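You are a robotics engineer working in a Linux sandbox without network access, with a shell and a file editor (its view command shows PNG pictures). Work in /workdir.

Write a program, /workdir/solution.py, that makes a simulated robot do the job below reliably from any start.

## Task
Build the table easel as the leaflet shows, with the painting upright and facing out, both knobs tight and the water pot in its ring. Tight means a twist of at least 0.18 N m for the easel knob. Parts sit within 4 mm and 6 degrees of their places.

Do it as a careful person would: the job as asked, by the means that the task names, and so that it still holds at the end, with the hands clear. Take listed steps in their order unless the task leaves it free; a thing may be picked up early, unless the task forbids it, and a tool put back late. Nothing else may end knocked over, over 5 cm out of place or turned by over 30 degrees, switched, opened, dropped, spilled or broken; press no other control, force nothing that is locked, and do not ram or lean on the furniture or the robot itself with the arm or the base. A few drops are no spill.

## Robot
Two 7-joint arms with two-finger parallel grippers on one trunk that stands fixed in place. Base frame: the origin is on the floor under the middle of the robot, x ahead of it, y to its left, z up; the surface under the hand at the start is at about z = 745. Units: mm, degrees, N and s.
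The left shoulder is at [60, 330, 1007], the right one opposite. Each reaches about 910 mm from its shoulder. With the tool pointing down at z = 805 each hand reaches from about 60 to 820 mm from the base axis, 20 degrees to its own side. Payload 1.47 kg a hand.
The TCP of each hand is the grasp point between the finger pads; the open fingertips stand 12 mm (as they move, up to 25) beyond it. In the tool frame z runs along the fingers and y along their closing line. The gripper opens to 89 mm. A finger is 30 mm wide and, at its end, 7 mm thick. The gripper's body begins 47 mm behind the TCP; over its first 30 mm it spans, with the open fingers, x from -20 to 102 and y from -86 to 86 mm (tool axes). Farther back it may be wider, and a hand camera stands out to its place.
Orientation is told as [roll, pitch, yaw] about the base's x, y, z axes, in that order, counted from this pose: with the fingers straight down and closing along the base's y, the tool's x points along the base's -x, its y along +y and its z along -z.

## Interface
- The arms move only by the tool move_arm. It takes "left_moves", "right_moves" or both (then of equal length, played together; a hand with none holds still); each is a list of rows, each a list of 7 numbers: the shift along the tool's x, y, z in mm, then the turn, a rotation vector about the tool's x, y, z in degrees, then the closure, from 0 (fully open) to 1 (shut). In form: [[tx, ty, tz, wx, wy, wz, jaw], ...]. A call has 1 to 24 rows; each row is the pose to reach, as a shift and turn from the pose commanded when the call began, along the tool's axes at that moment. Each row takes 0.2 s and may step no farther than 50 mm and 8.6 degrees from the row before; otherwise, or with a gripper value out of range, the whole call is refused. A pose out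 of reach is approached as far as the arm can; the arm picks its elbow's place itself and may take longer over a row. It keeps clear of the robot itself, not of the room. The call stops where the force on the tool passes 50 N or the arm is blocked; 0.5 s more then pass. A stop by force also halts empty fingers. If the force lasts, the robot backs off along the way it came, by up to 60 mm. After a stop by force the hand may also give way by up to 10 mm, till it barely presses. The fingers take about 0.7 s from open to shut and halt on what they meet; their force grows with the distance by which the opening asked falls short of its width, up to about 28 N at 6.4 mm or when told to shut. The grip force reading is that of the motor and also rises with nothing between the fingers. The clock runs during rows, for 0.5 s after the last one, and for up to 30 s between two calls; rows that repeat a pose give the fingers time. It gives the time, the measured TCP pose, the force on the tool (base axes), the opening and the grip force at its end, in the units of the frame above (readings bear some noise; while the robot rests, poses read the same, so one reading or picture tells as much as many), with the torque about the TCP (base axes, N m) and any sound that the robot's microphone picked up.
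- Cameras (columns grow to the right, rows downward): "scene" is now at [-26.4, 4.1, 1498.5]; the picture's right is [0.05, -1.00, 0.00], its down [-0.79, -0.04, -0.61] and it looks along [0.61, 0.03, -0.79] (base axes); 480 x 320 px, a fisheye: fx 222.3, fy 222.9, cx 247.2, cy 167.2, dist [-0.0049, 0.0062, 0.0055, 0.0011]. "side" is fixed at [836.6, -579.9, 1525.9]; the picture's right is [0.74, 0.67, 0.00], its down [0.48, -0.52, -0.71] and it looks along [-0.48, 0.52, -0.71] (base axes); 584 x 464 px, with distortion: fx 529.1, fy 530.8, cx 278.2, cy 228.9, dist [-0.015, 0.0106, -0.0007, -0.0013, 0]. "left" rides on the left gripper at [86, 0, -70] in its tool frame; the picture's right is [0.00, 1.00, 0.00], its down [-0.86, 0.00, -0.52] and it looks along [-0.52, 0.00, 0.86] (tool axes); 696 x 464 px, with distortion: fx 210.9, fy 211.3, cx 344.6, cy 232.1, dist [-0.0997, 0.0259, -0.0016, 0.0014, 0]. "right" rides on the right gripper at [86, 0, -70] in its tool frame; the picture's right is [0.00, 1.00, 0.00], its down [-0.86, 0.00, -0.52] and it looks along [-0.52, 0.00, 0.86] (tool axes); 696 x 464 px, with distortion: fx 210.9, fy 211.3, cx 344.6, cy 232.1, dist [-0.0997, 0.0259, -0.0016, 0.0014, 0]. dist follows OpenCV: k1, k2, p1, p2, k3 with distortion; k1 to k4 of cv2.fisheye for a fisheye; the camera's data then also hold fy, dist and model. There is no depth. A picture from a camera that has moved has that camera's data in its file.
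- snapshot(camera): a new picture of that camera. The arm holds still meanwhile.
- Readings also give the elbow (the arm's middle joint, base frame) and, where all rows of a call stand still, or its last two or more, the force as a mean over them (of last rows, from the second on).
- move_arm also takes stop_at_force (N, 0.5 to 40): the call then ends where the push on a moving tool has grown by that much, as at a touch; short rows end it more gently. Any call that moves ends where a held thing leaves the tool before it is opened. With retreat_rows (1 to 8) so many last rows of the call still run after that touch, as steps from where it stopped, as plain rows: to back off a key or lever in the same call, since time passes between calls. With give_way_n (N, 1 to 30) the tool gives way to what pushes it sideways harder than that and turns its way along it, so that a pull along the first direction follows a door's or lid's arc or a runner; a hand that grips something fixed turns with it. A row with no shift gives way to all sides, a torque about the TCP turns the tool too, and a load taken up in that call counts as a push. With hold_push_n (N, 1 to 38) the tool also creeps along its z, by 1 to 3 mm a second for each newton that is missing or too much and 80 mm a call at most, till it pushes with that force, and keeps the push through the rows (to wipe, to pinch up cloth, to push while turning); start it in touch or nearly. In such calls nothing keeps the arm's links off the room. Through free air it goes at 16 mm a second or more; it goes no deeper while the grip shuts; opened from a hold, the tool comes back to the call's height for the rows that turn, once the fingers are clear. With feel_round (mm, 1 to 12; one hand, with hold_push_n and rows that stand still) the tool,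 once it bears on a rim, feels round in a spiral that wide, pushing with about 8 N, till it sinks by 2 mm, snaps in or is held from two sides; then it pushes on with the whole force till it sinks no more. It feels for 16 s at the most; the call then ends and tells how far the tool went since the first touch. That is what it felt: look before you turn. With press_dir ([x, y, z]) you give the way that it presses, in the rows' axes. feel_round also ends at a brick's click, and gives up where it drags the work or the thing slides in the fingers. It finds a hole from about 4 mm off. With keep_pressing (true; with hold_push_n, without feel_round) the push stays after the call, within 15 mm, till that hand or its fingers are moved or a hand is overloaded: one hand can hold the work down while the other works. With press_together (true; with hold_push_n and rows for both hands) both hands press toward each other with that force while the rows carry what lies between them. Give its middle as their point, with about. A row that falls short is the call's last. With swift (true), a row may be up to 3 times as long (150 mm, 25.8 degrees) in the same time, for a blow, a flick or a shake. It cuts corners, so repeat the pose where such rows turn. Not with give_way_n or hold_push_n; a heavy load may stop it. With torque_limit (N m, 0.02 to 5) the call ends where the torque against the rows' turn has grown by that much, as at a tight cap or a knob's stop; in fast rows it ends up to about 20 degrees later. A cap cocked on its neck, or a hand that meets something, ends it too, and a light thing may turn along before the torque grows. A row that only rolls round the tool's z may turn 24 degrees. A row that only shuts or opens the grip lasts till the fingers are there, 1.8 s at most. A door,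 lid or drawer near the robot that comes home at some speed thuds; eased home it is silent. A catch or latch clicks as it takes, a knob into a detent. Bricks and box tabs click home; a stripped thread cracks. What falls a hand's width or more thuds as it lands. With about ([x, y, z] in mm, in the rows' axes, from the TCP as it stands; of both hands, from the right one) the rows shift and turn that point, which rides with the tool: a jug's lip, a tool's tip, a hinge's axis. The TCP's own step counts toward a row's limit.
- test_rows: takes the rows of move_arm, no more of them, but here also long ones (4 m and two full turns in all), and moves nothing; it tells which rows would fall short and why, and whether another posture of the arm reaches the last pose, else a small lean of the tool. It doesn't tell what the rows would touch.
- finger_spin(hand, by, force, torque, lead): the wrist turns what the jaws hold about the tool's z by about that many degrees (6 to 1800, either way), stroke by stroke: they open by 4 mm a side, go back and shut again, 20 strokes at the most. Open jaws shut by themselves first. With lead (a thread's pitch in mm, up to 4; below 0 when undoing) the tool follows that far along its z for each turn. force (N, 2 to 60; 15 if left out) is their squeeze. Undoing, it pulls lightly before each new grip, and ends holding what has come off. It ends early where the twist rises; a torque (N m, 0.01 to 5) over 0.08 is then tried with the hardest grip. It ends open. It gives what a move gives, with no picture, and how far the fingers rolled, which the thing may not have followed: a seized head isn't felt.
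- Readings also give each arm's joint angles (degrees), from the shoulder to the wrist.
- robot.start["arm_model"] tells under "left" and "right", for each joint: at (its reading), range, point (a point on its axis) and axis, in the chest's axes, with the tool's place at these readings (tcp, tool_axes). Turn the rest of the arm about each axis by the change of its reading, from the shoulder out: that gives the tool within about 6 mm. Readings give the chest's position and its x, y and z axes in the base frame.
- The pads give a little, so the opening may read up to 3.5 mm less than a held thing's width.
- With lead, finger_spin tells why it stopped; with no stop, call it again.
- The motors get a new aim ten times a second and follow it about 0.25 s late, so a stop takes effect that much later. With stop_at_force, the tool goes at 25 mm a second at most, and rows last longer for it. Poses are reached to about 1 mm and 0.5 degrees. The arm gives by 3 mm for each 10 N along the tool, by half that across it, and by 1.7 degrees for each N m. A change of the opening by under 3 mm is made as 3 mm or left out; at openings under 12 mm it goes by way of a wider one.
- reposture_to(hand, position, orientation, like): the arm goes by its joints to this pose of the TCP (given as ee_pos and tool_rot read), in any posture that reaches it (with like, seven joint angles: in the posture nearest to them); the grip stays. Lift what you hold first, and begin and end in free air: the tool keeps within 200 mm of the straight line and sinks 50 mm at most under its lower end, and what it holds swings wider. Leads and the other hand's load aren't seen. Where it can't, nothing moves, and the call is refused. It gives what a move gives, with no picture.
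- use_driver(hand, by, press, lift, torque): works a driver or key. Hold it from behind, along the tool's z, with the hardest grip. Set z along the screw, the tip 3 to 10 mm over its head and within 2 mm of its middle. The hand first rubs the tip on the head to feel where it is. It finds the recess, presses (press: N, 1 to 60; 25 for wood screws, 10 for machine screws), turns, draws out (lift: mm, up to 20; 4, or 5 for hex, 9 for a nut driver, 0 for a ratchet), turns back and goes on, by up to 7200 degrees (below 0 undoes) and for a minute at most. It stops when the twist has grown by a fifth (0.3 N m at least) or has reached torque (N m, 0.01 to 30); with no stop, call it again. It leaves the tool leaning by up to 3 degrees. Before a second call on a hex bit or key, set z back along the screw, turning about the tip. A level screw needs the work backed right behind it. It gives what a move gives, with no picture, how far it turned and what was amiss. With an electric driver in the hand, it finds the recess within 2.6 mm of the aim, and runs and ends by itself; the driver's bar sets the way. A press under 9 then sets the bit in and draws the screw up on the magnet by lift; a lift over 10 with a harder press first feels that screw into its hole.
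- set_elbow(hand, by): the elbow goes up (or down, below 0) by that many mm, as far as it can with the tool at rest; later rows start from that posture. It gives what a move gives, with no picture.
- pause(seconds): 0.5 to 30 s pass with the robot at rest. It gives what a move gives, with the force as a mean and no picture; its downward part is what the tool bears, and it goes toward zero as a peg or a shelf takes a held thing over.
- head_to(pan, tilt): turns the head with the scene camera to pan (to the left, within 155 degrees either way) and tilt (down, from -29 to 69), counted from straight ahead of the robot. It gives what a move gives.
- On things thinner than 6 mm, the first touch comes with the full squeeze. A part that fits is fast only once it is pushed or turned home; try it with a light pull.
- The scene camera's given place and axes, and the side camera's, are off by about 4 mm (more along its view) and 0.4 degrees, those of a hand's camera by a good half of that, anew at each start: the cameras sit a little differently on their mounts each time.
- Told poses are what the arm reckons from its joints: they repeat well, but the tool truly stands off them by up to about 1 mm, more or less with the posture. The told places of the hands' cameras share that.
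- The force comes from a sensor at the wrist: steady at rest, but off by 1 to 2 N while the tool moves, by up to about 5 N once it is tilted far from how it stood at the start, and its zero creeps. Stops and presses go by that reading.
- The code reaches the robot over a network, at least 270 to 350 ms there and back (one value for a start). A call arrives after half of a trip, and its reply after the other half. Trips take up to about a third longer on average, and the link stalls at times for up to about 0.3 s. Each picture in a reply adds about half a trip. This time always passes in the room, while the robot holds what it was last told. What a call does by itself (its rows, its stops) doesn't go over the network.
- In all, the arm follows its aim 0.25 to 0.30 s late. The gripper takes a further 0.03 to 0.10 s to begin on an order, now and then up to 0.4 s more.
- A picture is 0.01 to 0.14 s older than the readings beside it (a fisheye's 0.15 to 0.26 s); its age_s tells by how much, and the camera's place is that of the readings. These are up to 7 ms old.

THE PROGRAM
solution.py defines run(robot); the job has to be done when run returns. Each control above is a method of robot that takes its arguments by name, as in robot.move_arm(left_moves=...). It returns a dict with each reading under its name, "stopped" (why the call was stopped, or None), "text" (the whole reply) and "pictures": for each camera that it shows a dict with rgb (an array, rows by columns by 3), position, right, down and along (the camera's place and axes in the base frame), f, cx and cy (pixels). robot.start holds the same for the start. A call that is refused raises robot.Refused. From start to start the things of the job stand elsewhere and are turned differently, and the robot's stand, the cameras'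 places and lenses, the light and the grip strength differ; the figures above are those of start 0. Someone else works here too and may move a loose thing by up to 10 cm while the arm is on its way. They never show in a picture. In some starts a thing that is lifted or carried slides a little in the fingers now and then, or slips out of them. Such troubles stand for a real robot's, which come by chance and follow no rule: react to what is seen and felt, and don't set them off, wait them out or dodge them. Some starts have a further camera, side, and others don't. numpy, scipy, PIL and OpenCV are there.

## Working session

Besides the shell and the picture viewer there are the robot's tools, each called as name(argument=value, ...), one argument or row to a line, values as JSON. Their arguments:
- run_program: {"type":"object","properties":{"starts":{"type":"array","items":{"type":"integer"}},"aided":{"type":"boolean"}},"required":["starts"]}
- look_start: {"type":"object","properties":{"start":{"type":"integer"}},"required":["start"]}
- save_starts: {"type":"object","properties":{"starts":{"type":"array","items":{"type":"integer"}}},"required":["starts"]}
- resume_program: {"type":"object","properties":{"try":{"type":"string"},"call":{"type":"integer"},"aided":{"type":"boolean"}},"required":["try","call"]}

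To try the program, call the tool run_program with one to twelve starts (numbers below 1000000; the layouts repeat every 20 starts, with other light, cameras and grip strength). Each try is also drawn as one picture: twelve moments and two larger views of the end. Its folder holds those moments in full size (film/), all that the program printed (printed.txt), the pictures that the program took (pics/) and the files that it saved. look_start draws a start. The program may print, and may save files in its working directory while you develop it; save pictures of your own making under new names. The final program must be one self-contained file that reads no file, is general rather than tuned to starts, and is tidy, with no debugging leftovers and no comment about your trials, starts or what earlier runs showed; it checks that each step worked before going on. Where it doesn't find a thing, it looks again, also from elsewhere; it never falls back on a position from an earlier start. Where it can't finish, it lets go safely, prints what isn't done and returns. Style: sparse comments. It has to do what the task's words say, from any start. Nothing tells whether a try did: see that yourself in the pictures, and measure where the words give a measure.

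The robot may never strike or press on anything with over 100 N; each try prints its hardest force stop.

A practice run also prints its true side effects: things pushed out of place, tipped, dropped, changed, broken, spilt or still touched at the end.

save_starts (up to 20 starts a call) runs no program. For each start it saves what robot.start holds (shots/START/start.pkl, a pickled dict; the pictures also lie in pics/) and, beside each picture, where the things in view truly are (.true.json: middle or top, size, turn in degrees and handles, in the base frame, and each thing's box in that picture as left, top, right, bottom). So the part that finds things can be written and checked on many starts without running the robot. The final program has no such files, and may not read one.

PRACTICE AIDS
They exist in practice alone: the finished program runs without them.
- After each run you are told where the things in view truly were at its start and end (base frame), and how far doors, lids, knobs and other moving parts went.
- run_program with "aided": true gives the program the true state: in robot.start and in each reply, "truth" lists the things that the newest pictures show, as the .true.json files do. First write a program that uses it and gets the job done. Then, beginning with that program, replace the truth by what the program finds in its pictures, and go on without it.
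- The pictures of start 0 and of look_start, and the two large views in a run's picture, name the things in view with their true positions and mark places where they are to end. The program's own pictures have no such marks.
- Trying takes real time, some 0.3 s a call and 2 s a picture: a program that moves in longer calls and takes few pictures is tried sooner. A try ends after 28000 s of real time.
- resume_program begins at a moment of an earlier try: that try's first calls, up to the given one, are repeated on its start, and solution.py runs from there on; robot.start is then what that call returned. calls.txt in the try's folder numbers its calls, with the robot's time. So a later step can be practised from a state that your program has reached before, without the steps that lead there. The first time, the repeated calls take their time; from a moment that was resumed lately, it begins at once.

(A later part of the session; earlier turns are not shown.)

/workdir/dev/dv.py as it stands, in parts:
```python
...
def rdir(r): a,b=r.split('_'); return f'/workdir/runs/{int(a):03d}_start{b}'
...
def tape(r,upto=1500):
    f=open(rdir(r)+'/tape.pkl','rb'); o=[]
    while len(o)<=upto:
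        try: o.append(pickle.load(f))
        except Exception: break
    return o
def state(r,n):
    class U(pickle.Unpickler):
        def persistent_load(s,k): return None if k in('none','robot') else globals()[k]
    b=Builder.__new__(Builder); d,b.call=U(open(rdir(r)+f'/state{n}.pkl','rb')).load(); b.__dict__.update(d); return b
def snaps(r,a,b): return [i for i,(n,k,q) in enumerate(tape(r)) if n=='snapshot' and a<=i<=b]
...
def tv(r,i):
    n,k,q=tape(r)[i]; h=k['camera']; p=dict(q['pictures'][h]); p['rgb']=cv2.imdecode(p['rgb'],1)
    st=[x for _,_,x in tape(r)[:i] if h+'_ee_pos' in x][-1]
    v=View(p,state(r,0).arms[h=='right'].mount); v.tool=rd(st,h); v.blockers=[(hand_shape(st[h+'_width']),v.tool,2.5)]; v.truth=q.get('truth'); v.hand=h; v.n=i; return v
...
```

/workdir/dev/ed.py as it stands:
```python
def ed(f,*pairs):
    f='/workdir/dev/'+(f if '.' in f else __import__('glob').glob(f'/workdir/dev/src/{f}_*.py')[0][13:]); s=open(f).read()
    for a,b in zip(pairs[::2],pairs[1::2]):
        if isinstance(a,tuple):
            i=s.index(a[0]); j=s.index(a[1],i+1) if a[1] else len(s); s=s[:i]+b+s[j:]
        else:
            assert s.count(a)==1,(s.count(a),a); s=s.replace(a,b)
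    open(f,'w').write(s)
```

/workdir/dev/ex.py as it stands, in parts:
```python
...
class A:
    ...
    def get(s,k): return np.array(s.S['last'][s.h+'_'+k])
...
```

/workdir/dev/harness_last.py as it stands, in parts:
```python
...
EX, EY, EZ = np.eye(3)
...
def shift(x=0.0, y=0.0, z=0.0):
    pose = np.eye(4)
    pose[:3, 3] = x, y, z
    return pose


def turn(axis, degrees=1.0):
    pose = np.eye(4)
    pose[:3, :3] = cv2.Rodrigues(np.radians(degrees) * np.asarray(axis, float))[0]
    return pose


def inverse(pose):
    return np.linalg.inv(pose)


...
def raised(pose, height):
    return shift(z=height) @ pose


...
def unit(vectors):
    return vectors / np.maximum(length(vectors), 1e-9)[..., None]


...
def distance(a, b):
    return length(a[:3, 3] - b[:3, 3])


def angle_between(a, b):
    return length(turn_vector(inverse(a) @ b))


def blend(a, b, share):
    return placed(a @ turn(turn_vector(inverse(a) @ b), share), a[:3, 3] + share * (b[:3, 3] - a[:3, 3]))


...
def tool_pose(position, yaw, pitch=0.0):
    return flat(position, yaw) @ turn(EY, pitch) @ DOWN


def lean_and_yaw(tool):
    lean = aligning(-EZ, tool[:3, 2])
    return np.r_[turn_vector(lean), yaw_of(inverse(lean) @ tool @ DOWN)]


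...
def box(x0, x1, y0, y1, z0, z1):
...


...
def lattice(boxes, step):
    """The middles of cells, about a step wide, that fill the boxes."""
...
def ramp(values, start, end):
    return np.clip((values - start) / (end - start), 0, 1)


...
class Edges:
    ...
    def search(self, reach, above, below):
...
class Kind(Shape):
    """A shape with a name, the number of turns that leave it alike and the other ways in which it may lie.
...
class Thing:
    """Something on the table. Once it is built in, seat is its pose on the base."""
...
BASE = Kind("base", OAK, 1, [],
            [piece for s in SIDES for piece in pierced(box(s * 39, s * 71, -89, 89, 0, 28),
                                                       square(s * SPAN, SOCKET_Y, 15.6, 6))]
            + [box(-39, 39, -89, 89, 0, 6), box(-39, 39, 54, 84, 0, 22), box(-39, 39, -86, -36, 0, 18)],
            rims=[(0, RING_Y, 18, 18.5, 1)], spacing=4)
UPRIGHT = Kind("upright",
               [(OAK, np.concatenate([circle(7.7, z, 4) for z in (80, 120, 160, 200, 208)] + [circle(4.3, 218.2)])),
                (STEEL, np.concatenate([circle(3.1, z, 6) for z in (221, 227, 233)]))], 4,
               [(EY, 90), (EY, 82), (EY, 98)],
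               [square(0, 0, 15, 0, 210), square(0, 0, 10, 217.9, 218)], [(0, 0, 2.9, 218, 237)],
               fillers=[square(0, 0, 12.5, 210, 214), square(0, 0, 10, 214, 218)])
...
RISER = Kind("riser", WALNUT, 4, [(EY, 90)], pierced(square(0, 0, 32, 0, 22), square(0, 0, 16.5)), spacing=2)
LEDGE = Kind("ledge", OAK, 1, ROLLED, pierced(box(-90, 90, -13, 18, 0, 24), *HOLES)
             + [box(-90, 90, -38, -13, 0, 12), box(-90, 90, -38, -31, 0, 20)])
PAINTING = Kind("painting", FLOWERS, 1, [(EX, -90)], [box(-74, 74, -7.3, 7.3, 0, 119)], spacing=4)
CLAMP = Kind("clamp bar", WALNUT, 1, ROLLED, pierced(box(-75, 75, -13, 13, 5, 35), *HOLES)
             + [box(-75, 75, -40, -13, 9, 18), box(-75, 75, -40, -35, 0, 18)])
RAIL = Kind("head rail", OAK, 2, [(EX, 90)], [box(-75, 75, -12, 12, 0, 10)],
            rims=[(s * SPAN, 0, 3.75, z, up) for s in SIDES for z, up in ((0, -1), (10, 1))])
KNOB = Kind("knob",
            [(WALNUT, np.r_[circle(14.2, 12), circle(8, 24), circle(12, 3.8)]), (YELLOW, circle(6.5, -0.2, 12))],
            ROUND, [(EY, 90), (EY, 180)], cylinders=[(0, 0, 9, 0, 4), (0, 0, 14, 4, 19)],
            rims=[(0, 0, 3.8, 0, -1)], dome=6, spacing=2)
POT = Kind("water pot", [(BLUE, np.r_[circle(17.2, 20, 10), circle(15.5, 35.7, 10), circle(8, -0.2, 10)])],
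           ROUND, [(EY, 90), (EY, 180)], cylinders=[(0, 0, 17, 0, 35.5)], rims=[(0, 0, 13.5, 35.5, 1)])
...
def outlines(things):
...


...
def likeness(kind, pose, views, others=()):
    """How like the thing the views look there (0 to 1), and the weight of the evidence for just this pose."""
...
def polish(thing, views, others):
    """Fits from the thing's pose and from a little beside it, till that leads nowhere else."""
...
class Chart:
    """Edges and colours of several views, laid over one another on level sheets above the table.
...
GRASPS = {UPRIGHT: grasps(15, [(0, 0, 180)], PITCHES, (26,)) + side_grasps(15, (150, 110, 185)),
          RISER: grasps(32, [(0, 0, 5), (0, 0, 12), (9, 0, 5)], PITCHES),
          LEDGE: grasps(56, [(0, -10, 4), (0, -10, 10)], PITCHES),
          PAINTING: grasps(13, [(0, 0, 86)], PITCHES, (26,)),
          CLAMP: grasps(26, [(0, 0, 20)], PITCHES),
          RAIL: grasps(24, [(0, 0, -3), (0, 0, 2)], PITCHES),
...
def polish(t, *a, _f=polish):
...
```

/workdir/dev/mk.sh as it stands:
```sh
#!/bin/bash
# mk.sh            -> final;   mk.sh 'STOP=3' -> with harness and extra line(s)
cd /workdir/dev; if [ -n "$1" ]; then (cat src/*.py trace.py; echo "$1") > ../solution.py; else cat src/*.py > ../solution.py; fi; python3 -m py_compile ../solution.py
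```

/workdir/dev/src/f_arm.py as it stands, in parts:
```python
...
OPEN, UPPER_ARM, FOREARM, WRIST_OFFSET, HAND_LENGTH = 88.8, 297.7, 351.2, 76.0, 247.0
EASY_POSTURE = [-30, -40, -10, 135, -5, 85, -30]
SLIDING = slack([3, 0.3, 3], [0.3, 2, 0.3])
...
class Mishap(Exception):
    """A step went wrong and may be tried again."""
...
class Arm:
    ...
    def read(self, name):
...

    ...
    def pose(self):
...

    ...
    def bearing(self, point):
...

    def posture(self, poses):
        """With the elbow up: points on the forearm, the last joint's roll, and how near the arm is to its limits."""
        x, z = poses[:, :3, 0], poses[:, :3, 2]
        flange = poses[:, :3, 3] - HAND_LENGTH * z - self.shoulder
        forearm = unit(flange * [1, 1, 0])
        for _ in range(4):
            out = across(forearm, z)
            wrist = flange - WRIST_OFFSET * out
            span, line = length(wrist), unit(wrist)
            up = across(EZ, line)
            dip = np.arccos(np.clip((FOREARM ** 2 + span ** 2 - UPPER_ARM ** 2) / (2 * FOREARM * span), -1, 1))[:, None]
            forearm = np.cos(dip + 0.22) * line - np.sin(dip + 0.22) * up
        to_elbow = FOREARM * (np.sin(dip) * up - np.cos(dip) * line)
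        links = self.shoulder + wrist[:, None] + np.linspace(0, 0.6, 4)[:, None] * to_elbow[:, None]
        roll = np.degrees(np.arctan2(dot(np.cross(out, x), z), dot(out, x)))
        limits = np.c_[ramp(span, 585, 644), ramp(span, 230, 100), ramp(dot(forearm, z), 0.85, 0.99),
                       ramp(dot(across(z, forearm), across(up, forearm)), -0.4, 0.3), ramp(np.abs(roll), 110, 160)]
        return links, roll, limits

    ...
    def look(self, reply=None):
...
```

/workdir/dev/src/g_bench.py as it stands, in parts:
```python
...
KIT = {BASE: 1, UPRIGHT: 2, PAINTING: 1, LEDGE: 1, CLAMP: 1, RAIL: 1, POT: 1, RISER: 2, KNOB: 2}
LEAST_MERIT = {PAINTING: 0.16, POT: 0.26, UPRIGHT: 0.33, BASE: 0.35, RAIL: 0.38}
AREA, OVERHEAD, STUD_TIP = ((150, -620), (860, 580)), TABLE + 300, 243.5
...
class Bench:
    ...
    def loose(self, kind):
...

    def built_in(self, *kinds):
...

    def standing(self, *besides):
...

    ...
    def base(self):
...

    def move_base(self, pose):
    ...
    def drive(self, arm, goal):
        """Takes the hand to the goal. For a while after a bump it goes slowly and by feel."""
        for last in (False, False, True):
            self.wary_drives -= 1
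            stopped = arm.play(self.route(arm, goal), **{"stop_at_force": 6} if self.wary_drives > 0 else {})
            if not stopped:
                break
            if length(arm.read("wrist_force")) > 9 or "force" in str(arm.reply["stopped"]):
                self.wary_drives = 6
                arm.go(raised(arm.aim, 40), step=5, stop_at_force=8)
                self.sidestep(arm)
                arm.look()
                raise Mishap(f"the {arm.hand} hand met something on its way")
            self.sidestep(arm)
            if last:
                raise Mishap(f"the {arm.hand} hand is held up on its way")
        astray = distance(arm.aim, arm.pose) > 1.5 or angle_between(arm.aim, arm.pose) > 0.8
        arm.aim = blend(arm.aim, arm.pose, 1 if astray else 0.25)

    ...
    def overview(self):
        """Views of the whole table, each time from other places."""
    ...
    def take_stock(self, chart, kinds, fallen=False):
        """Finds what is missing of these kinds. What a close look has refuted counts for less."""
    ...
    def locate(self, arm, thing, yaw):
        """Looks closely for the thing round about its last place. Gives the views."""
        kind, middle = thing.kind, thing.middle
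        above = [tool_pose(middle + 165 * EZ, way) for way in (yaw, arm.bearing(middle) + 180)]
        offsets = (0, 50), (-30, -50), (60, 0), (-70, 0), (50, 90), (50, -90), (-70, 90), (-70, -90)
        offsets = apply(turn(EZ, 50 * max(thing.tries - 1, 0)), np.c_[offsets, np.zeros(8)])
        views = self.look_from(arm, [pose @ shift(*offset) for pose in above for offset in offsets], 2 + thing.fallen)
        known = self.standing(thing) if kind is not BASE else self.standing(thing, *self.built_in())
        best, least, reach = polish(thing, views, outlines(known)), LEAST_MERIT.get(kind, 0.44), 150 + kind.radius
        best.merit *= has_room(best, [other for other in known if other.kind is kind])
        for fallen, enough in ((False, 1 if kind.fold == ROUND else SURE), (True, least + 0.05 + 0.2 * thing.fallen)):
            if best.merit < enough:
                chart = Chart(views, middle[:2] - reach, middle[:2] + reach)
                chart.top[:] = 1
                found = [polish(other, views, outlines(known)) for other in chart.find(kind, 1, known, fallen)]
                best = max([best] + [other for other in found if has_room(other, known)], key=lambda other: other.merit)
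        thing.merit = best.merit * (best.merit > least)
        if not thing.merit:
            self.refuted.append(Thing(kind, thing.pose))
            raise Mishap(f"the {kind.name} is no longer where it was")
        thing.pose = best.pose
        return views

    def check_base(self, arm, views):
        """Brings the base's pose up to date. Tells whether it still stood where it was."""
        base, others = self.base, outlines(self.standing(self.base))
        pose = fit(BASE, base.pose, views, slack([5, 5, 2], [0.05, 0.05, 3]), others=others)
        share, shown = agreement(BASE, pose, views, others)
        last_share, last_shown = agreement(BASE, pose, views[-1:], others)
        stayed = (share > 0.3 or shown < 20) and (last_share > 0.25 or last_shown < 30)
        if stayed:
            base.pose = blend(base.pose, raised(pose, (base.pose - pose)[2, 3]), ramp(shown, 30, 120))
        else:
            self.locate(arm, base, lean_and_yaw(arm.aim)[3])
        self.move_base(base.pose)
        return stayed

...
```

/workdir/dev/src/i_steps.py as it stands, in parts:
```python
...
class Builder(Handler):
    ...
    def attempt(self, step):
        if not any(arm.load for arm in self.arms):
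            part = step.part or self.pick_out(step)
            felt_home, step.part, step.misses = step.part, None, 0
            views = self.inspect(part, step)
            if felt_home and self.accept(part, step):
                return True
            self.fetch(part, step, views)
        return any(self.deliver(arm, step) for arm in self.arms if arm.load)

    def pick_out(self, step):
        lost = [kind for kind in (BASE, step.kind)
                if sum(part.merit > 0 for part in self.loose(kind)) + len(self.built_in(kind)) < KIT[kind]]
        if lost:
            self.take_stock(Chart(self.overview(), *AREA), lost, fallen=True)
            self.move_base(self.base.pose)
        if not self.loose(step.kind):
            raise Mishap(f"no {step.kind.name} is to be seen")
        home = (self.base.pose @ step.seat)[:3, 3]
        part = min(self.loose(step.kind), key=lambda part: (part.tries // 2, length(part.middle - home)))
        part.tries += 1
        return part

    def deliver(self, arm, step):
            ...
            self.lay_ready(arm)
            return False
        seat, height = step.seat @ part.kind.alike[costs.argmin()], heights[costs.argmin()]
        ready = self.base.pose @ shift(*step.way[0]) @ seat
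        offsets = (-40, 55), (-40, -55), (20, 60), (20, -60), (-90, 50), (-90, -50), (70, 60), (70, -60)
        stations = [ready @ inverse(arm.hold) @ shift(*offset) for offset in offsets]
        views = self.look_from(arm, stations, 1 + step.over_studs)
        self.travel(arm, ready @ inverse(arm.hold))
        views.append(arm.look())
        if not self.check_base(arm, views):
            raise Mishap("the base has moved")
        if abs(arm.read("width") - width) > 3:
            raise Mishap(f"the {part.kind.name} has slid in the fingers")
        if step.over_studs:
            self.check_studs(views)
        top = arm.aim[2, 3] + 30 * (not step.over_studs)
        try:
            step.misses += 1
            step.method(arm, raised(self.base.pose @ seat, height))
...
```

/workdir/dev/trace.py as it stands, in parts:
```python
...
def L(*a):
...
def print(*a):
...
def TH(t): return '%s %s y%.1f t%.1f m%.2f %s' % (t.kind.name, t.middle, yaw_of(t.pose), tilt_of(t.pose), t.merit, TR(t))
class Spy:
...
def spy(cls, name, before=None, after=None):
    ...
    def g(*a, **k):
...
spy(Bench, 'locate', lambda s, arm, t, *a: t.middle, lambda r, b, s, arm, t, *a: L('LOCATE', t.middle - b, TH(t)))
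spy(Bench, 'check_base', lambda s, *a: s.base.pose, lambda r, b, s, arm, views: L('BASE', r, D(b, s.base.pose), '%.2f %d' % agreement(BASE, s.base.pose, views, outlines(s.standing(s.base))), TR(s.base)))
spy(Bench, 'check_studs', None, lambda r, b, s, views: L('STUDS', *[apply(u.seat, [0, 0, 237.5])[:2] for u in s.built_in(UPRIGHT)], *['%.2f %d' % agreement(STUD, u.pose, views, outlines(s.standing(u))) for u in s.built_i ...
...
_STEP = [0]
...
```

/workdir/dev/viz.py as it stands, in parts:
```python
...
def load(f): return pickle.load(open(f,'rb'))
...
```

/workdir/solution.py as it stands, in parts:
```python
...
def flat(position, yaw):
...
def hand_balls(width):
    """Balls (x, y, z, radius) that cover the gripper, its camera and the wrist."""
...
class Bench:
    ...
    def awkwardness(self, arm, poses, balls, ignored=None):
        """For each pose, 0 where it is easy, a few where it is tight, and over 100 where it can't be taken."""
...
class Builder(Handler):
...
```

```bash
cd /workdir/dev; cp -r src src_v5; python3 - <<'EOF'
from ed import ed
ed('f',
'''        links = self.shoulder + wrist[:, None] + np.linspace(0, 0.6, 4)[:, None] * to_elbow[:, None]
''',
'''        links = (self.shoulder + wrist)[:, None] + ALONG_FOREARM @ np.stack([to_elbow, unit(np.cross(forearm, z))], 1)
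''',
'''EASY_POSTURE =''',
'''ALONG_FOREARM = np.array([(0, -45), (0, 45), (0.2, -40), (0.2, 40), (0.4, 0), (0.6, 0)])
EASY_POSTURE =''',
'"""With the elbow up: points on the forearm, the last joint\'s roll, and how near the arm is to its limits."""',
'"""With the elbow up: points in wrist and forearm, the last joint\'s roll, and how near the limits are."""')
ed('g',
'''        kind, middle = thing.kind, thing.middle
        above = [tool_pose(middle + 165 * EZ, way) for way in (yaw, arm.bearing(middle) + 180)]
''',
'''        above = [tool_pose(thing.middle + 165 * EZ, way) for way in (yaw, arm.bearing(thing.middle) + 180)]
''',
'''        known = self.standing(thing) if kind is not BASE else self.standing(thing, *self.built_in())
''',
'''        self.trace(thing, views)
        return views

    def trace(self, thing, views):
        """Finds the thing in these views, at its last place or near it."""
        kind, middle = thing.kind, thing.middle
        known = self.standing(thing) if kind is not BASE else self.standing(thing, *self.built_in())
''',
'''        thing.pose = best.pose
        return views

    def check_base(self, arm, views):''',
'''        thing.pose = best.pose

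    def check_base(self, views):''',
'''            self.locate(arm, base, lean_and_yaw(arm.aim)[3])
''',
'''            self.wary_drives = 6
            self.trace(base, views)
''',
'''                arm.look()
                raise Mishap(f"the {arm.hand} hand met something on its way")''',
'''                view = arm.look()
                if self.built_in():
                    self.check_base([view])
                raise Mishap(f"the {arm.hand} hand met something on its way")''')
ed('i',
'''        if not any(arm.load for arm in self.arms):
            part = step.part or self.pick_out(step)
''',
'''        empty_handed = not any(arm.load for arm in self.arms)
        self.find_lost([BASE, step.kind] if empty_handed and not step.part else [BASE])
        if empty_handed:
            part = step.part or self.pick_out(step)
''',
'''    def pick_out(self, step):
        lost = [kind for kind in (BASE, step.kind)
''',
'''    def find_lost(self, kinds):
        lost = [kind for kind in kinds
''',
'''            self.move_base(self.base.pose)
        if not self.loose(step.kind):
''',
'''            self.move_base(self.base.pose)

    def pick_out(self, step):
        if not self.loose(step.kind):
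''',
'if not self.check_base(arm, views):','if not self.check_base(views):',
'        self.check_base(arm, views)\n','        self.check_base(views)\n')
ed('trace.py',"lambda r, b, s, arm, views: L('BASE'","lambda r, b, s, views: L('BASE'")
EOF
grep -n "def trace\|trace(" src/*.py trace.py | head
cat > t48.py <<'EOF'
from dv import *
import os
rng=np.random.default_rng(int(sys.argv[2]))
for r in sys.argv[1].split():
    log=open(rdir(r)+'/log.txt').read().splitlines()
    step=-1; done=set()
    for l in log:
        if '=== STEP' in l: step=int(l.split('STEP')[1].split()[0])
        if 'BASE True' not in l or step<0 or not os.path.exists(rdir(r)+f'/state{step}.pkl'): continue
        n=int(l[1:].split()[0])
        if step in done: continue
        done.add(step)
        b=state(r,step); ids=snaps(r,0,n)[-(3 if step in (2,3,4,6,7,8,9) else 2):]
        views=[tv(r,i) for i in ids]
        kind=[UPRIGHT,UPRIGHT,RISER,RISER,LEDGE,PAINTING,CLAMP,RAIL,KNOB,KNOB,POT][step]
        for v in views: v.blockers.append((kind,v.tool@inverse(GRASPS[kind][0].pose),8))
        true=b.base.pose.copy(); a=rng.uniform(0,7); d=rng.uniform(15,100)
        b.move_base(shift(d*np.cos(a),d*np.sin(a))@true@turn(EZ,rng.uniform(-25,25)))
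        t0=time.time()
        try: s=b.check_base(views); msg='stayed' if s else ''
        except Mishap as m: msg='LOST'
        print(r,step,'d%.0f'%d,msg,'err %.1f %.1f'%(distance(true,b.base.pose),angle_between(true,b.base.pose)),'m%.2f'%b.base.merit,'%.0fs'%(time.time()-t0),flush=True)
    tape.cache_clear()
EOF
python3 t48.py '32_200 32_203' 0 > /tmp/a.txt 2>&1 & python3 t48.py '32_205 32_221' 1 > /tmp/b.txt 2>&1; wait; paste /tmp/a.txt /tmp/b.txt
```

```text
src/g_bench.py:254:        self.trace(thing, views)
src/g_bench.py:257:    def trace(self, thing, views):
src/g_bench.py:286:            self.trace(base, views)
32_200 0 d38  err 0.2 0.1 m0.81 4s	32_205 0 d96  err 0.5 0.0 m0.66 3s
32_200 1 d84  err 0.1 0.1 m0.67 4s	32_205 1 d42  err 0.7 0.0 m0.42 8s
32_200 2 d77  err 0.5 0.2 m0.70 7s	32_205 2 d50  err 0.3 0.0 m0.56 9s
32_200 3 d84  err 0.1 0.1 m0.61 6s	32_205 3 d79  err 0.5 0.1 m0.46 10s
32_200 4 d18 stayed err 17.9 11.5 m0.54 0s	32_205 4 d82 LOST err 82.0 9.8 m0.00 9s
32_200 5 d88 LOST err 88.4 2.1 m0.00 4s	32_205 5 d26 LOST err 26.4 4.8 m0.00 6s
32_200 6 d51  err 3.5 0.0 m0.35 11s	32_205 6 d37 LOST err 37.3 12.5 m0.00 6s
32_200 7 d72 LOST err 72.0 7.4 m0.00 15s	32_205 7 d56 LOST err 56.2 24.0 m0.00 6s
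32_200 8 d48 LOST err 47.6 24.9 m0.00 7s	32_205 8 d77 LOST err 76.6 2.1 m0.00 7s
32_200 9 d73 LOST err 73.3 7.5 m0.00 17s	32_205 9 d29 LOST err 28.7 23.5 m0.00 21s
32_200 10 d48  err 3.0 0.1 m0.50 5s	32_205 10 d25 LOST err 24.8 6.2 m0.00 6s
32_203 0 d60  err 0.8 0.0 m0.66 6s	32_221 0 d67  err 0.4 0.1 m0.71 7s
32_203 1 d91  err 1.9 0.3 m0.47 8s	32_221 1 d60  err 0.7 0.1 m0.55 7s
32_203 2 d64  err 2.0 0.2 m0.57 10s	32_221 2 d70  err 0.2 0.0 m0.62 5s
32_203 3 d44  err 1.0 0.2 m0.39 23s	32_221 3 d37  err 0.8 0.1 m0.53 10s
32_203 4 d34 stayed err 34.3 6.2 m0.49 0s	32_221 4 d58 LOST err 58.4 12.7 m0.00 5s
32_203 5 d86 LOST err 85.8 14.4 m0.00 5s	32_221 5 d85 LOST err 84.7 9.2 m0.00 4s
32_203 6 d90 LOST err 89.5 22.1 m0.00 10s	32_221 6 d31 LOST err 31.3 15.1 m0.00 4s
32_203 7 d28 LOST err 27.8 2.5 m0.00 6s	32_221 7 d22 LOST err 21.9 17.8 m0.00 6s
32_203 8 d35 LOST err 34.6 22.4 m0.00 14s	32_221 8 d90 LOST err 89.5 1.4 m0.00 8s
32_203 9 d32 LOST err 31.9 20.5 m0.00 20s	32_221 9 d16 LOST err 15.6 7.3 m0.00 8s
32_203 10 d40 LOST err 40.4 8.6 m0.00 7s	32_221 10 d86 LOST err 86.0 10.9 m0.00 9s
```

```bash
cd /workdir/dev; cat src/b_shapes.py; grep -n "BASE" src/[f-i]*.py | cut -c1-170; grep -n -B3 -A1 "BASE False" ../runs/018_start25/log.txt | cut -c1-200; grep "=== STEP" ../runs/018_start25/log.txt
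```

```text
# ---------------------------------------------------------------- shapes

def box(x0, x1, y0, y1, z0, z1):
    return np.array([[min(x0, x1), min(y0, y1), z0], [max(x0, x1), max(y0, y1), z1]], float)


def pierced(solid, *holes):
    """The boxes that are left of a box when the holes are cut out."""
    pieces = [solid]
    for hole in holes:
        rest = []
        for piece in pieces:
            if (piece[0] >= hole[1]).any() or (piece[1] <= hole[0]).any():
                rest.append(piece)
                continue
            piece = piece.copy()
            for axis, side in itertools.product((2, 1, 0), (0, 1)):
                if piece[0, axis] < hole[side, axis] < piece[1, axis]:
                    rest.append(piece.copy())
                    rest[-1][1 - side, axis] = piece[side, axis] = hole[side, axis]
        pieces = rest
    return pieces


def square(x, y, size, z0=-99.0, z1=999.0):
    return box(x - size / 2, x + size / 2, y - size / 2, y + size / 2, z0, z1)


def inside(boxes, points):
    return ((points[:, None] > boxes[:, 0]) & (points[:, None] < boxes[:, 1])).all(2).any(1)


def crossing(boxes, points, eye):
    """Which of the sight lines from the points to the eye pass through a box."""
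    ray = eye - points
    ray = np.where(np.abs(ray) < 1e-9, 1e-9, ray)
    near, far = 0, 1
    for axis in range(3):
        a, b = ((boxes[:, side, axis, None] - points[:, axis]) / ray[:, axis] for side in (0, 1))
        near, far = np.maximum(near, np.minimum(a, b)), np.minimum(far, np.maximum(a, b))
    return (near < far).any(0)


def lattice(boxes, step):
    """The middles of cells, about a step wide, that fill the boxes."""
    cells = []
    for low, high in boxes:
        counts = np.maximum(np.round((high - low) / step), 1).astype(int)
        cells.append(low + (np.indices(counts).reshape(3, -1).T + 0.5) / counts * (high - low))
    return np.concatenate(cells)


def gap_to(boxes, points):
    """How far each point lies outside the nearest of the boxes."""
    centres, halves = boxes.mean(1).T[..., None], np.ptp(boxes, axis=1).T[..., None] / 2
    beyond = np.abs(points.T[:, None] - centres) - halves
    return (np.sqrt((np.maximum(beyond, 0) ** 2).sum(0)) + np.minimum(beyond.max(0), 0)).min(0)


class Shape:
    """Boxes, upright cylinders (x, y, radius, z0, z1) and flat rims (x, y, radius, z, facing up or down).

    The last cylinder may end in a dome of the given height. Fillers are boxes that show no edges.
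    """

    def __init__(self, boxes=(), cylinders=(), rims=(), dome=0.0, fillers=(), spacing=3.0):
        self.boxes = np.array(boxes, float).reshape(-1, 2, 3)
        self.opaque = np.array(list(boxes) + list(fillers), float).reshape(-1, 2, 3)
        self.cylinders, self.dome, self.spacing = cylinders, dome, spacing
        self.hull = np.array(list(self.opaque) + [square(x, y, 2 * r, a, b) for x, y, r, a, b in cylinders])
        self.hull[-1, 1, 2] += dome
        self.bounds = np.array([self.hull[:, 0].min(0), self.hull[:, 1].max(0)])
        self.middle, self.radius = self.bounds.mean(0), length(np.ptp(self.bounds, axis=0)) / 2
        rims = list(rims) + [(x, y, r, z, up) for x, y, r, a, b in cylinders for z, up in ((a, -1), (b, 1))]
        rims = rims[:-1] if dome else rims
        edges = [self.box_edges(axis) for axis in range(3) if len(self.boxes)] + [self.rim(*rim) for rim in rims]
        self.points, self.tangents, self.outward = (np.concatenate(part) for part in zip(*edges))

    def lowest(self, pose):
        """The height of the lowest point."""
        corners = [corner for piece in self.opaque for corner in itertools.product(*piece.T)]
        lowest = apply(pose, np.r_[self.points, np.reshape(corners, (-1, 3))])[:, 2].min()
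        if self.dome and pose[2, 2] < 0:
            x, y, radius, _, z = self.cylinders[-1]
            lowest = min(lowest, apply(pose, [x, y, z])[2] - length(pose[2, :3] * [radius, radius, self.dome]))
        return lowest

    def box_edges(self, axis):
        u, v = (axis + 1) % 3, (axis + 2) % 3
        quarters = np.zeros((4, 3))
        quarters[:, [u, v]] = list(itertools.product((-1, 1), repeat=2))
        cuts = np.unique(self.boxes[:, :, axis])
        points, outward = [], []
        for line in sorted({(b[i, u], b[j, v]) for b in self.boxes for i in (0, 1) for j in (0, 1)}):
            probes = np.zeros((len(cuts) - 1, 3))
            probes[:, [u, v]], probes[:, axis] = line, (cuts[1:] + cuts[:-1]) / 2
            filled = np.array([inside(self.boxes, probes + 0.01 * q) for q in quarters]).T
            for pattern, run in itertools.groupby(range(len(probes)), lambda i: tuple(filled[i])):
                run = list(run)
                start, end = cuts[run[0]], cuts[run[-1] + 1]
                if sum(pattern) % 2 and end - start > 3:
                    count = max(1, round((end - start) / self.spacing) - 1)
                    for along in np.linspace(start, end, count + 2)[1:-1]:
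                        points.append(np.where(np.arange(3) == axis, along, probes[0]))
                        outward.append(-quarters[list(pattern)].sum(0))
        points = np.reshape(points, (-1, 3))
        return points, np.tile(np.eye(3)[axis], (len(points), 1)), np.reshape(outward, (-1, 3))

    def rim(self, x, y, radius, z, up):
        angles = np.linspace(0, 2 * np.pi, max(12, int(2 * np.pi * radius / self.spacing)), endpoint=False)
        radial = np.c_[np.cos(angles), np.sin(angles), 0 * angles]
        return [x, y, z] + radius * radial, np.cross(EZ, radial), radial + up * EZ

    def hides(self, points, eye, margin=0.0):
        hidden = crossing(self.opaque + [[-margin], [margin]], points, eye)
        ray = eye - points
        ray[np.abs(ray) < 1e-9] = 1e-9
        for x, y, radius, z0, z1 in self.cylinders:
            offset = points[:, :2] - [x, y]
            a, b = (ray[:, :2] ** 2).sum(1), (ray[:, :2] * offset).sum(1)
            root = np.sqrt(np.maximum(b * b - a * ((offset ** 2).sum(1) - (radius + margin) ** 2), 0))
            ends = np.sort((np.array([[z0 - margin], [z1 + margin]]) - points[:, 2]) / ray[:, 2], axis=0)
            near, far = np.maximum((-b - root) / a, ends[0]), np.minimum((-b + root) / a, ends[1])
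            hidden |= (near < far) & (far > 0) & (near < 1)
        return hidden

    def outline(self, eye):
        """Points and tangents of the edges that show from the eye."""
        parts = [(self.points, self.tangents, self.outward)]
        for x, y, radius, z0, z1 in self.cylinders:
            toward = (eye - [x, y, 0]) * [1, 1, 0]
            cosine = radius / max(length(toward), 1e-6)
            if cosine < 0.9:
                heights = np.linspace(z0, z1, max(3, round((z1 - z0) / self.spacing) + 1))[1:-1]
                for side in (-1, 1):
                    radial = cosine * unit(toward) + side * np.sqrt(1 - cosine ** 2) * np.cross(EZ, unit(toward))
                    points = [x, y, 0] + radius * radial + heights[:, None] * EZ
                    parts.append((points, 0 * points + EZ, 0 * points + radial))
        if self.dome:
            parts.append(self.dome_outline(eye))
        points, tangents, outward = (np.concatenate(part) for part in zip(*parts))
        shown = ~self.hides(points + 0.05 * outward, eye)
        return points[shown], tangents[shown]

    def dome_outline(self, eye):
        x, y, radius, _, z = self.cylinders[-1]
        scale = np.array([radius, radius, self.dome])
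        toward = (eye - [x, y, z]) / scale
        depth = min(1 / length(toward), 0.9)
        circle, tangents, _ = self.rim(0, 0, radius, 0, 0)
        facing = aligning(EZ, unit(toward))
        radial = apply(facing, circle / radius * np.sqrt(1 - depth ** 2) + depth * EZ)
        upper = radial[:, 2] > 0
        return ([x, y, z] + radial * scale)[upper], unit(apply(facing, tangents) * scale)[upper], radial[upper]
src/g_bench.py:5:KIT = {BASE: 1, UPRIGHT: 2, PAINTING: 1, LEDGE: 1, CLAMP: 1, RAIL: 1, POT: 1, RISER: 2, KNOB: 2}
src/g_bench.py:6:LEAST_MERIT = {PAINTING: 0.16, POT: 0.26, UPRIGHT: 0.33, BASE: 0.35, RAIL: 0.38}
src/g_bench.py:34:        if not self.loose(BASE):
src/g_bench.py:36:        return self.loose(BASE)[0]
src/g_bench.py:199:        self.parts = self.loose(BASE)
src/g_bench.py:200:        self.take_stock(chart, [BASE])
src/g_bench.py:235:        marks = lattice([BASE.bounds], 80)
src/g_bench.py:243:            seen = [inverse(view.pose) @ fit(BASE, base.pose, [view]) for view in views]
src/g_bench.py:260:        known = self.standing(thing) if kind is not BASE else self.standing(thing, *self.built_in())
src/g_bench.py:278:        pose = fit(BASE, base.pose, views, slack([5, 5, 2], [0.05, 0.05, 3]), others=others)
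src/g_bench.py:279:        share, shown = agreement(BASE, pose, views, others)
src/g_bench.py:280:        last_share, last_shown = agreement(BASE, pose, views[-1:], others)
src/i_steps.py:53:        self.find_lost([BASE, step.kind] if empty_handed and not step.part else [BASE])
37-[98 220s]    r move 9  [472.7 -99.4 994.9] [  0.2   0.2 -95.7] F [-0.6  0.8  1.7] Mz -0.02 w 14.8 J [  0  67 -55] 
38-[99 220s] HELD  0.65/0.59 TRUE d[0.6 0.5 0.6] y-6.0 t11
39-[99 220s] LOCATE [-69.7 -41.    1.4] base [ 456.2 -115.4  761.9] y-95.6 t2.3 m0.70 TRUE d[ 0.2 -0.4 -0.1] y-96.0 t2
40:[99 220s] BASE False [ 48.6 -65.    1.4][ 0.4 -2.3  0.4] 0.82 146 TRUE d[ 0.2 -0.4 -0.1] y-96.0 t2
41-[99 220s] !! Held up: the base has moved.
[63 0s] === STEP 1 upright [-55.  14.   6.] cpu 0
[111 244s] === STEP 2 riser [55. 14. 28.] cpu 21
```

```bash
cd /workdir/dev; cp src_v5/i_steps.py src/i_steps.py; python3 - <<'EOF'
from ed import ed
ed('d',
'''def circle(''',
'''def assembly(parts):
    """The base with these parts on their seats, as one kind."""
    pieces = [(BASE, BASE.boxes)] + [(part.kind, part.kind.boxes + part.seat[:3, 3]) for part in parts]
    paint = [(kind.paint, lattice(np.maximum(boxes, (boxes[:, 1:] + [-9999, -9999, 0.2])), 12))
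             for kind, boxes in pieces if isinstance(kind.paint, int)]
    return Kind("easel", paint, 1, [], np.concatenate([boxes for _, boxes in pieces]), spacing=4)


def circle(''')
ed('g',
'''        self.trace(thing, views)
        return views

    def trace(self, thing, views):
        """Finds the thing in these views, at its last place or near it."""
        kind, middle = thing.kind, thing.middle
        known = self.standing(thing) if kind is not BASE else self.standing(thing, *self.built_in())
''',
'''        self.trace(thing, views, self.standing(thing))
        return views

    def trace(self, thing, views, known):
        """Finds the thing in these views, at its last place or near it."""
        kind, middle = thing.kind, thing.middle
''',
'''    def check_base(self, views):''',
'''    def trace_base(self, views):
        """Finds the base again, with all that is built on it, after it has moved."""
        base, easel = self.base, Thing(assembly(self.built_in()), self.base.pose)
        base.merit, self.wary_drives = 0, 6
        self.trace(easel, views, self.standing(base, *self.built_in()))
        base.merit, base.pose = easel.merit, easel.pose

    def check_base(self, views):''',
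'''            self.wary_drives = 6
            self.trace(base, views)
''',
'''            self.trace_base(views)
''',
"        base.merit, base.pose = easel.merit, easel.pose\n","        base.merit = easel.merit\n        self.move_base(easel.pose)\n",
'''            base.pose = blend(base.pose, raised(pose, (base.pose - pose)[2, 3]), ramp(shown, 30, 120))
''','''            self.move_base(blend(base.pose, raised(pose, (base.pose - pose)[2, 3]), ramp(shown, 30, 120)))
''',
'''            self.trace_base(views)
        self.move_base(base.pose)
''','''            self.trace_base(views)
''',
"UPRIGHT: 0.33, BASE: 0.35, RAIL","UPRIGHT: 0.33, RAIL")
ed('i',
'''        if not any(arm.load for arm in self.arms):
            part = step.part''',
'''        if not self.base.merit:
            self.trace_base(self.overview())
        if not any(arm.load for arm in self.arms):
            part = step.part''',
('''        lost = [kind for kind in (BASE''','''        if not self.loose(step.kind):'''),
'''        if sum(part.merit > 0 for part in self.loose(step.kind)) + len(self.built_in(step.kind)) < KIT[step.kind]:
            self.take_stock(Chart(self.overview(), *AREA), [step.kind], fallen=True)
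''',
'if not self.check_base(arm, views):','if not self.check_base(views):',
'        self.check_base(arm, views)\n','        self.check_base(views)\n')
EOF
grep -n "LEAST_MERIT" src/*.py | cut -c1-150
python3 - <<'EOF'
import re,glob,collections,numpy as np
D=collections.defaultdict(list)
for f in glob.glob('/workdir/runs/0[23][2-9]*/log.txt'):
    st=-1; first=True
    for l in open(f):
        if '=== STEP' in l: st=l.split('STEP')[1].split()[1]; first=True
        m=re.search(r'BASE True .*\] (\d\.\d\d) (\d+)',l)
        if m: D[st,first].append((float(m[1]),int(m[2]))); first=False
for k,v in D.items(): v=np.array(v); print(k,len(v),np.percentile(v[:,0],[0,3,10,50]).round(2),np.percentile(v[:,1],[0,3,10,50]).round())
EOF
sed -i "s/            self.trace_base/&/" t48.py
python3 - <<'EOF'
s=open('/workdir/dev/t48.py').read()
s=s.replace("        t0=time.time()\n","        t0=time.time(); MER=[]\n").replace("rng=np","_pol=polish\ndef polish(t,*a):\n    r=_pol(t,*a); MER.append('%.2f@%.0f'%(r.merit,distance(r.pose,true))); return r\nrng=np",1).replace("'%.0fs'%(time.time()-t0)","'%.0fs'%(time.time()-t0),*MER[-3:]")
open('/workdir/dev/t48.py','w').write(s)
EOF
python3 t48.py '32_200 32_203' 0 > /tmp/a.txt 2>&1 & python3 t48.py '32_205 32_221' 1 > /tmp/b.txt 2>&1; wait; cat /tmp/a.txt /tmp/b.txt
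```

```text
src/g_bench.py:6:LEAST_MERIT = {PAINTING: 0.16, POT: 0.26, UPRIGHT: 0.33, RAIL: 0.38}
src/g_bench.py:260:        best, least, reach = polish(thing, views, outlines(known)), LEAST_MERIT.get(kind, 0.44), 150 + kind.radius
('upright', True) 112 [0.65 0.72 0.75 0.83] [318. 378. 472. 493.]
('upright', False) 118 [0.69 0.72 0.76 0.82] [158. 324. 388. 464.]
('riser', True) 111 [0.66 0.72 0.76 0.82] [399. 523. 554. 598.]
('riser', False) 111 [0.67 0.74 0.77 0.82] [309. 357. 361. 408.]
('ledge', True) 54 [0.68 0.71 0.76 0.82] [ 4. 13. 34. 52.]
('ledge', False) 54 [0.69 0.72 0.74 0.8 ] [250. 261. 267. 278.]
('painting', True) 54 [0.49 0.52 0.6  0.74] [137. 142. 180. 191.]
('painting', False) 56 [0.58 0.59 0.69 0.77] [187. 264. 268. 272.]
('clamp', True) 53 [0.44 0.68 0.72 0.79] [102. 144. 164. 182.]
('clamp', False) 56 [0.43 0.62 0.7  0.78] [101. 152. 181. 184.]
('head', True) 53 [0.71 0.73 0.75 0.8 ] [109. 133. 156. 166.]
('head', False) 55 [0.7  0.72 0.74 0.78] [176. 186. 187. 189.]
('knob', True) 104 [0.62 0.65 0.7  0.77] [263. 273. 298. 312.]
('knob', False) 115 [0.61 0.64 0.68 0.78] [144. 159. 170. 205.]
('water', True) 49 [0.24 0.27 0.34 0.48] [366. 374. 449. 484.]
('water', False) 49 [0.32 0.34 0.44 0.57] [254. 267. 375. 403.]
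32_200 0 d38  err 0.3 0.1 m0.82 4s
32_200 1 d84  err 0.2 0.1 m0.71 4s
32_200 2 d77  err 0.4 0.1 m0.74 8s
32_200 3 d84  err 0.2 0.2 m0.72 7s
32_200 4 d18 stayed err 17.9 11.5 m0.54 0s
32_200 5 d88  err 3.3 0.3 m0.67 4s
32_200 6 d51 LOST err 50.9 23.6 m0.00 10s
32_200 7 d72  err 1.7 0.8 m0.59 9s
32_200 8 d48 LOST err 47.6 24.9 m0.00 11s
32_200 9 d73  err 2.8 0.5 m0.55 10s
32_200 10 d48 LOST err 48.1 18.2 m0.00 5s
32_203 0 d60  err 0.9 0.0 m0.67 4s
32_203 1 d91  err 1.7 0.2 m0.49 6s
32_203 2 d64  err 1.9 0.2 m0.60 9s
32_203 3 d44  err 0.9 0.2 m0.45 20s
32_203 4 d34 stayed err 34.3 6.2 m0.49 0s
32_203 5 d86  err 3.9 0.4 m0.57 5s
32_203 6 d90 LOST err 89.5 22.1 m0.00 8s
32_203 7 d28 LOST err 27.8 2.5 m0.00 8s
32_203 8 d35  err 3.7 0.4 m0.64 10s
32_203 9 d32  err 3.6 0.7 m0.59 10s
32_203 10 d40 LOST err 40.4 8.6 m0.00 5s
32_205 0 d96  err 0.5 0.0 m0.69 4s
32_205 1 d42  err 0.7 0.1 m0.46 15s
32_205 2 d50  err 0.4 0.1 m0.60 13s
32_205 3 d79  err 0.5 0.1 m0.55 10s
32_205 4 d82 LOST err 82.0 9.8 m0.00 7s
32_205 5 d26  err 1.8 0.1 m0.66 7s
32_205 6 d37 LOST err 37.3 12.5 m0.00 10s
32_205 7 d56  err 1.8 0.4 m0.53 10s
32_205 8 d77  err 1.4 0.2 m0.63 7s
32_205 9 d29  err 0.8 0.4 m0.57 14s
32_205 10 d25 LOST err 24.8 6.2 m0.00 7s
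32_221 0 d67  err 0.5 0.1 m0.72 3s
32_221 1 d60  err 0.7 0.1 m0.58 5s
32_221 2 d70  err 0.4 0.1 m0.68 8s
32_221 3 d37  err 0.6 0.1 m0.59 10s
32_221 4 d58 LOST err 58.4 12.7 m0.00 7s
32_221 5 d85  err 2.4 0.4 m0.66 7s
32_221 6 d31 LOST err 31.3 15.1 m0.00 8s
32_221 7 d22 LOST err 21.9 17.8 m0.00 12s
32_221 8 d90  err 2.3 0.5 m0.63 12s
32_221 9 d16  err 2.1 0.6 m0.55 15s
32_221 10 d86 LOST err 86.0 10.9 m0.00 4s
```

```bash
cd /workdir/dev; cat > t49.py <<'EOF'
import dv
from dv import *
import os
rng=np.random.default_rng(int(sys.argv[2]))
for r in sys.argv[1].split():
    log=open(rdir(r)+'/log.txt').read().splitlines()
    step=-1; done=set()
    for l in log:
        if '=== STEP' in l: step=int(l.split('STEP')[1].split()[0])
        if 'STOCK' not in l or step<2 or not os.path.exists(rdir(r)+f'/state{step}.pkl'): continue
        n=int(l[1:].split()[0])
        if step in done: continue
        done.add(step)
        views=[tv(r,i) for i in snaps(r,0,n)[-8:]]
        for rep in range(2):
            b=state(r,step)
            true=b.base.pose.copy(); a=rng.uniform(0,7); d=rng.uniform(15,100)
            b.move_base(shift(d*np.cos(a),d*np.sin(a))@true@turn(EZ,rng.uniform(-25,25)))
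            t0=time.time(); msg=''
            try: b.trace_base(views)
            except Mishap as m: msg='LOST'
            print(r,step,'d%.0f'%d,msg,'err %.1f %.1f'%(distance(true,b.base.pose),angle_between(true,b.base.pose)),'m%.2f'%b.base.merit,'true m%.2f'%likeness(assembly(b.built_in()),true,views)[0],'%.0fs'%(time.time()-t0),flush=True)
    tape.cache_clear()
EOF
python3 t49.py '37_302 37_304 37_306 37_310' 0 > /tmp/a.txt 2>&1 & python3 t49.py '37_314 37_315 37_317 37_319' 1 > /tmp/b.txt 2>&1; wait; cat /tmp/a.txt /tmp/b.txt
```

```text
37_306 10 d38  err 0.5 0.3 m0.51 true m0.50 23s
37_306 10 d84  err 0.5 0.3 m0.51 true m0.50 24s
37_315 10 d96  err 2.2 0.3 m0.51 true m0.43 22s
37_315 10 d42  err 2.2 0.3 m0.51 true m0.43 20s
```

```bash
cd /workdir/dev; python3 - <<'EOF'
from ed import ed
ed('g',"LEAST_MERIT = {PAINTING: 0.16, POT: 0.26, UPRIGHT: 0.33, RAIL: 0.38}",
 'LEAST_MERIT = {"painting": 0.16, "water pot": 0.26, "upright": 0.33, "easel": 0.36, "head rail": 0.38}',
 "        best, least, reach = polish(thing, views, outlines(known)), LEAST_MERIT.get(kind, 0.44), 150 + kind.radius\n",
 "        best, least, reach = polish(thing, views, outlines(known)), LEAST_MERIT.get(kind.name, 0.44), 150 + kind.radius\n")
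ed('d',('''    pieces = [(BASE''','''    return Kind("easel"'''),
'''    pieces = [(BASE, BASE.boxes)] + [(part.kind, part.kind.boxes + part.seat[:3, 3]) for part in parts]
    paint = [(kind.paint, lattice([box(a[0], b[0], a[1], b[1], b[2], b[2] + 0.4) for a, b in boxes], 12))
             for kind, boxes in pieces if isinstance(kind.paint, int)]
''')
EOF
awk 'length>120 {print FILENAME": "FNR}' src/*.py
python3 t48.py '32_201 32_207' 2 > /tmp/a.txt 2>&1 & python3 t48.py '37_314 37_317' 3 > /tmp/b.txt 2>&1; wait; paste /tmp/a.txt /tmp/b.txt
```

```text
32_201 0 d40  err 0.5 0.1 m0.78 6s	37_314 0 d35  err 0.7 0.0 m0.76 4s
32_201 1 d66  err 0.8 0.1 m0.68 7s	37_314 1 d23  err 0.3 0.1 m0.67 5s
32_201 2 d20  err 0.6 0.2 m0.71 13s	37_314 2 d29  err 1.0 0.2 m0.68 8s
32_201 3 d63  err 0.6 0.2 m0.59 8s	37_314 3 d48  err 0.2 0.2 m0.56 9s
32_201 4 d72 LOST err 71.9 3.9 m0.00 6s	37_314 4 d65 LOST err 64.9 11.9 m0.00 5s
32_201 5 d97  err 0.7 0.1 m0.62 4s	37_314 5 d39  err 1.7 0.7 m0.69 6s
32_201 6 d31 LOST err 30.9 7.7 m0.00 11s	37_314 6 d40 LOST err 39.9 24.9 m0.00 7s
32_201 7 d91 LOST err 90.8 13.8 m0.00 10s	37_314 7 d40 LOST err 40.4 9.3 m0.00 7s
32_201 8 d94  err 0.8 0.3 m0.63 9s	37_314 8 d65  err 1.7 0.7 m0.63 8s
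32_201 9 d24  err 1.2 0.6 m0.53 11s	37_314 9 d18  err 1.3 0.5 m0.64 17s
32_201 10 d90 LOST err 90.2 9.0 m0.00 6s	37_314 10 d23  err 1.7 0.2 m0.61 3s
32_207 0 d70  err 0.5 0.1 m0.81 4s	37_317 0 d33  err 0.5 0.1 m0.81 4s
32_207 1 d65  err 0.7 0.2 m0.73 5s	37_317 1 d78  err 0.9 0.1 m0.80 7s
32_207 2 d91  err 0.5 0.1 m0.73 9s	37_317 2 d86  err 0.3 0.2 m0.77 8s
32_207 3 d57  err 0.6 0.3 m0.71 8s	37_317 3 d85  err 0.8 0.1 m0.76 7s
32_207 4 d59 stayed err 59.4 14.2 m0.65 0s	37_317 4 d90 LOST err 89.7 19.9 m0.00 9s
32_207 5 d18  err 3.3 0.4 m0.72 10s	37_317 5 d48  err 2.6 0.4 m0.50 9s
32_207 6 d91 LOST err 91.3 16.8 m0.00 9s	37_317 6 d74 LOST err 74.4 10.4 m0.00 10s
32_207 7 d98 LOST err 97.8 4.6 m0.00 12s	37_317 7 d38 LOST err 38.4 3.1 m0.00 8s
32_207 8 d50  err 2.4 0.4 m0.49 13s	37_317 8 d67  err 0.8 0.2 m0.47 11s
32_207 9 d30  err 2.3 0.6 m0.54 17s	37_317 9 d78 LOST err 78.5 12.6 m0.00 11s
32_207 10 d17 LOST err 16.7 16.6 m0.00 7s	37_317 10 d93 LOST err 93.3 14.7 m0.00 6s
```

```bash
cd /workdir/dev; python3 mock.py 'range(0,20)' > /tmp/ma1.txt 2>&1 & python3 mock.py 'range(20,40)' > /tmp/ma2.txt 2>&1; wait; cat /tmp/ma1.txt /tmp/ma2.txt | cut -c1-220
```

```text
2 kn:r0/0*,r0/0
3 kn:r0/0*,r1/0
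10 kn:r1/15*,r0/0
16 kn:r0/15*,r0/0
22 kn:l0/0*,l0/0
23 kn:l0/0*,l1/0
30 kn:l1/15*,l0/0
36 kn:l0/14*,l0/0
```

```bash
cd /workdir/dev; cmp ../solution.py final_v5.py && echo "solution=v5"; timeout 560 python3 mock3.py 'range(0,70)' > /tmp/m3a.txt 2>&1 & timeout 560 python3 mock3.py 'range(70,140)' > /tmp/m3b.txt 2>&1; wait; cat /tmp/m3a.txt /tmp/m3b.txt | cut -c1-200
```

```text
solution=v5
9 water pot 1 [385.  -5. 762.] ok ['l9/14*', 'r0/0*', 'r1/25'] 7s
/workdir/dev/src/f_arm.py:122: UserWarning: Gimbal lock detected. Setting third angle to zero since it is not possible to uniquely determine all angles.
  self.call(self.robot.move_arm, **{self.hand + "_moves": rows.tolist()}, **limits)
16 riser 1 [539.  -3. 761.] ok ['l12/30*', 'l1/0*', 'l5/11'] 10s
60 ledge 0 [476. 181. 765.] ok ['l2/0*', 'l3/0'] 3s
82 ledge 4 [405. 220. 781.] ok ['l11/15*', 'l11/0*', 'l4/45*', 'l3/0'] 9s
/workdir/dev/src/f_arm.py:122: UserWarning: Gimbal lock detected. Setting third angle to zero since it is not possible to uniquely determine all angles.
  self.call(self.robot.move_arm, **{self.hand + "_moves": rows.tolist()}, **limits)
100 riser 1 [503. 105. 769.] ok ['l9/0*', 'l0/0*', 'l4/0'] 8s
104 head rail 0 [562.  63. 750.] ok ['l7/14*', 'l2/0'] 4s
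105 knob 0 [644. -80. 758.] ok ['r11/14*', 'r0/0'] 8s
131 clamp bar 2 [302. 174. 762.] ok ['l11/15*', 'r10/0*', 'r4/45*', 'r0/0'] 6s
```

```bash
cd /workdir/dev; cat > t50.py <<'EOF'
from dv import *
st=pickle.load(open('/workdir/runs/041_start332/state.pkl','rb')); s0=pickle.load(open('/workdir/shots/0/start.pkl','rb'))
class R: start={**s0,**st,'pictures':s0['pictures']}
b=Builder(R); b.fixtures=[]; b.parts=[Thing(UPRIGHT,flat([534.1,17.1,751],-78)),Thing(UPRIGHT,flat([511.3,124.7,751],-78))]
a=b.arms[0]
for dy in (0,-15,-30,-45): print(dy,b.awkwardness(a,(shift(x=dy*.65,y=dy*.75)@a.pose)[None],hand_balls(39)[-8:]))
EOF
python3 t50.py
cat >> trace.py <<'EOF'
_MOVED = set()
def _deliver(s, arm, step, _f=Builder.deliver):
    k = _STEP[0] - 1
    if 'MOVE' in globals() and k not in _MOVED:
        _MOVED.add(k); g = np.random.default_rng(int(abs(arm.robot.start['left_ee_pos'][0]) * 10) * 20 + k)
        if g.random() < MOVE.get(k, 0):
            a, d = g.uniform(0, 7), g.uniform(15, 45 if step.over_studs else 22)
            s.move_base(shift(d * np.cos(a), d * np.sin(a)) @ s.base.pose @ turn(EZ, g.uniform(-12, 12))); print('SHIFTED step %d by %.0f' % (k, d))
    return _f(s, arm, step)
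Builder.deliver = _deliver
spy(Bench, 'trace_base', None, lambda r, b, s, views: L('TRACED', TH(s.base)))
EOF
./mk.sh 'MOVE={1:.2,3:.25,4:.25,6:.3,7:.3,8:.2,10:.2}; DROP={RISER:.3}; MAXT=2200; MAXR=9000' && tail -1 ../solution.py
```

```text
0 [113.01]
-15 [113.01]
-30 [4.16]
-45 [2.04]
MOVE={1:.2,3:.25,4:.25,6:.3,7:.3,8:.2,10:.2}; DROP={RISER:.3}; MAXT=2200; MAXR=9000
```

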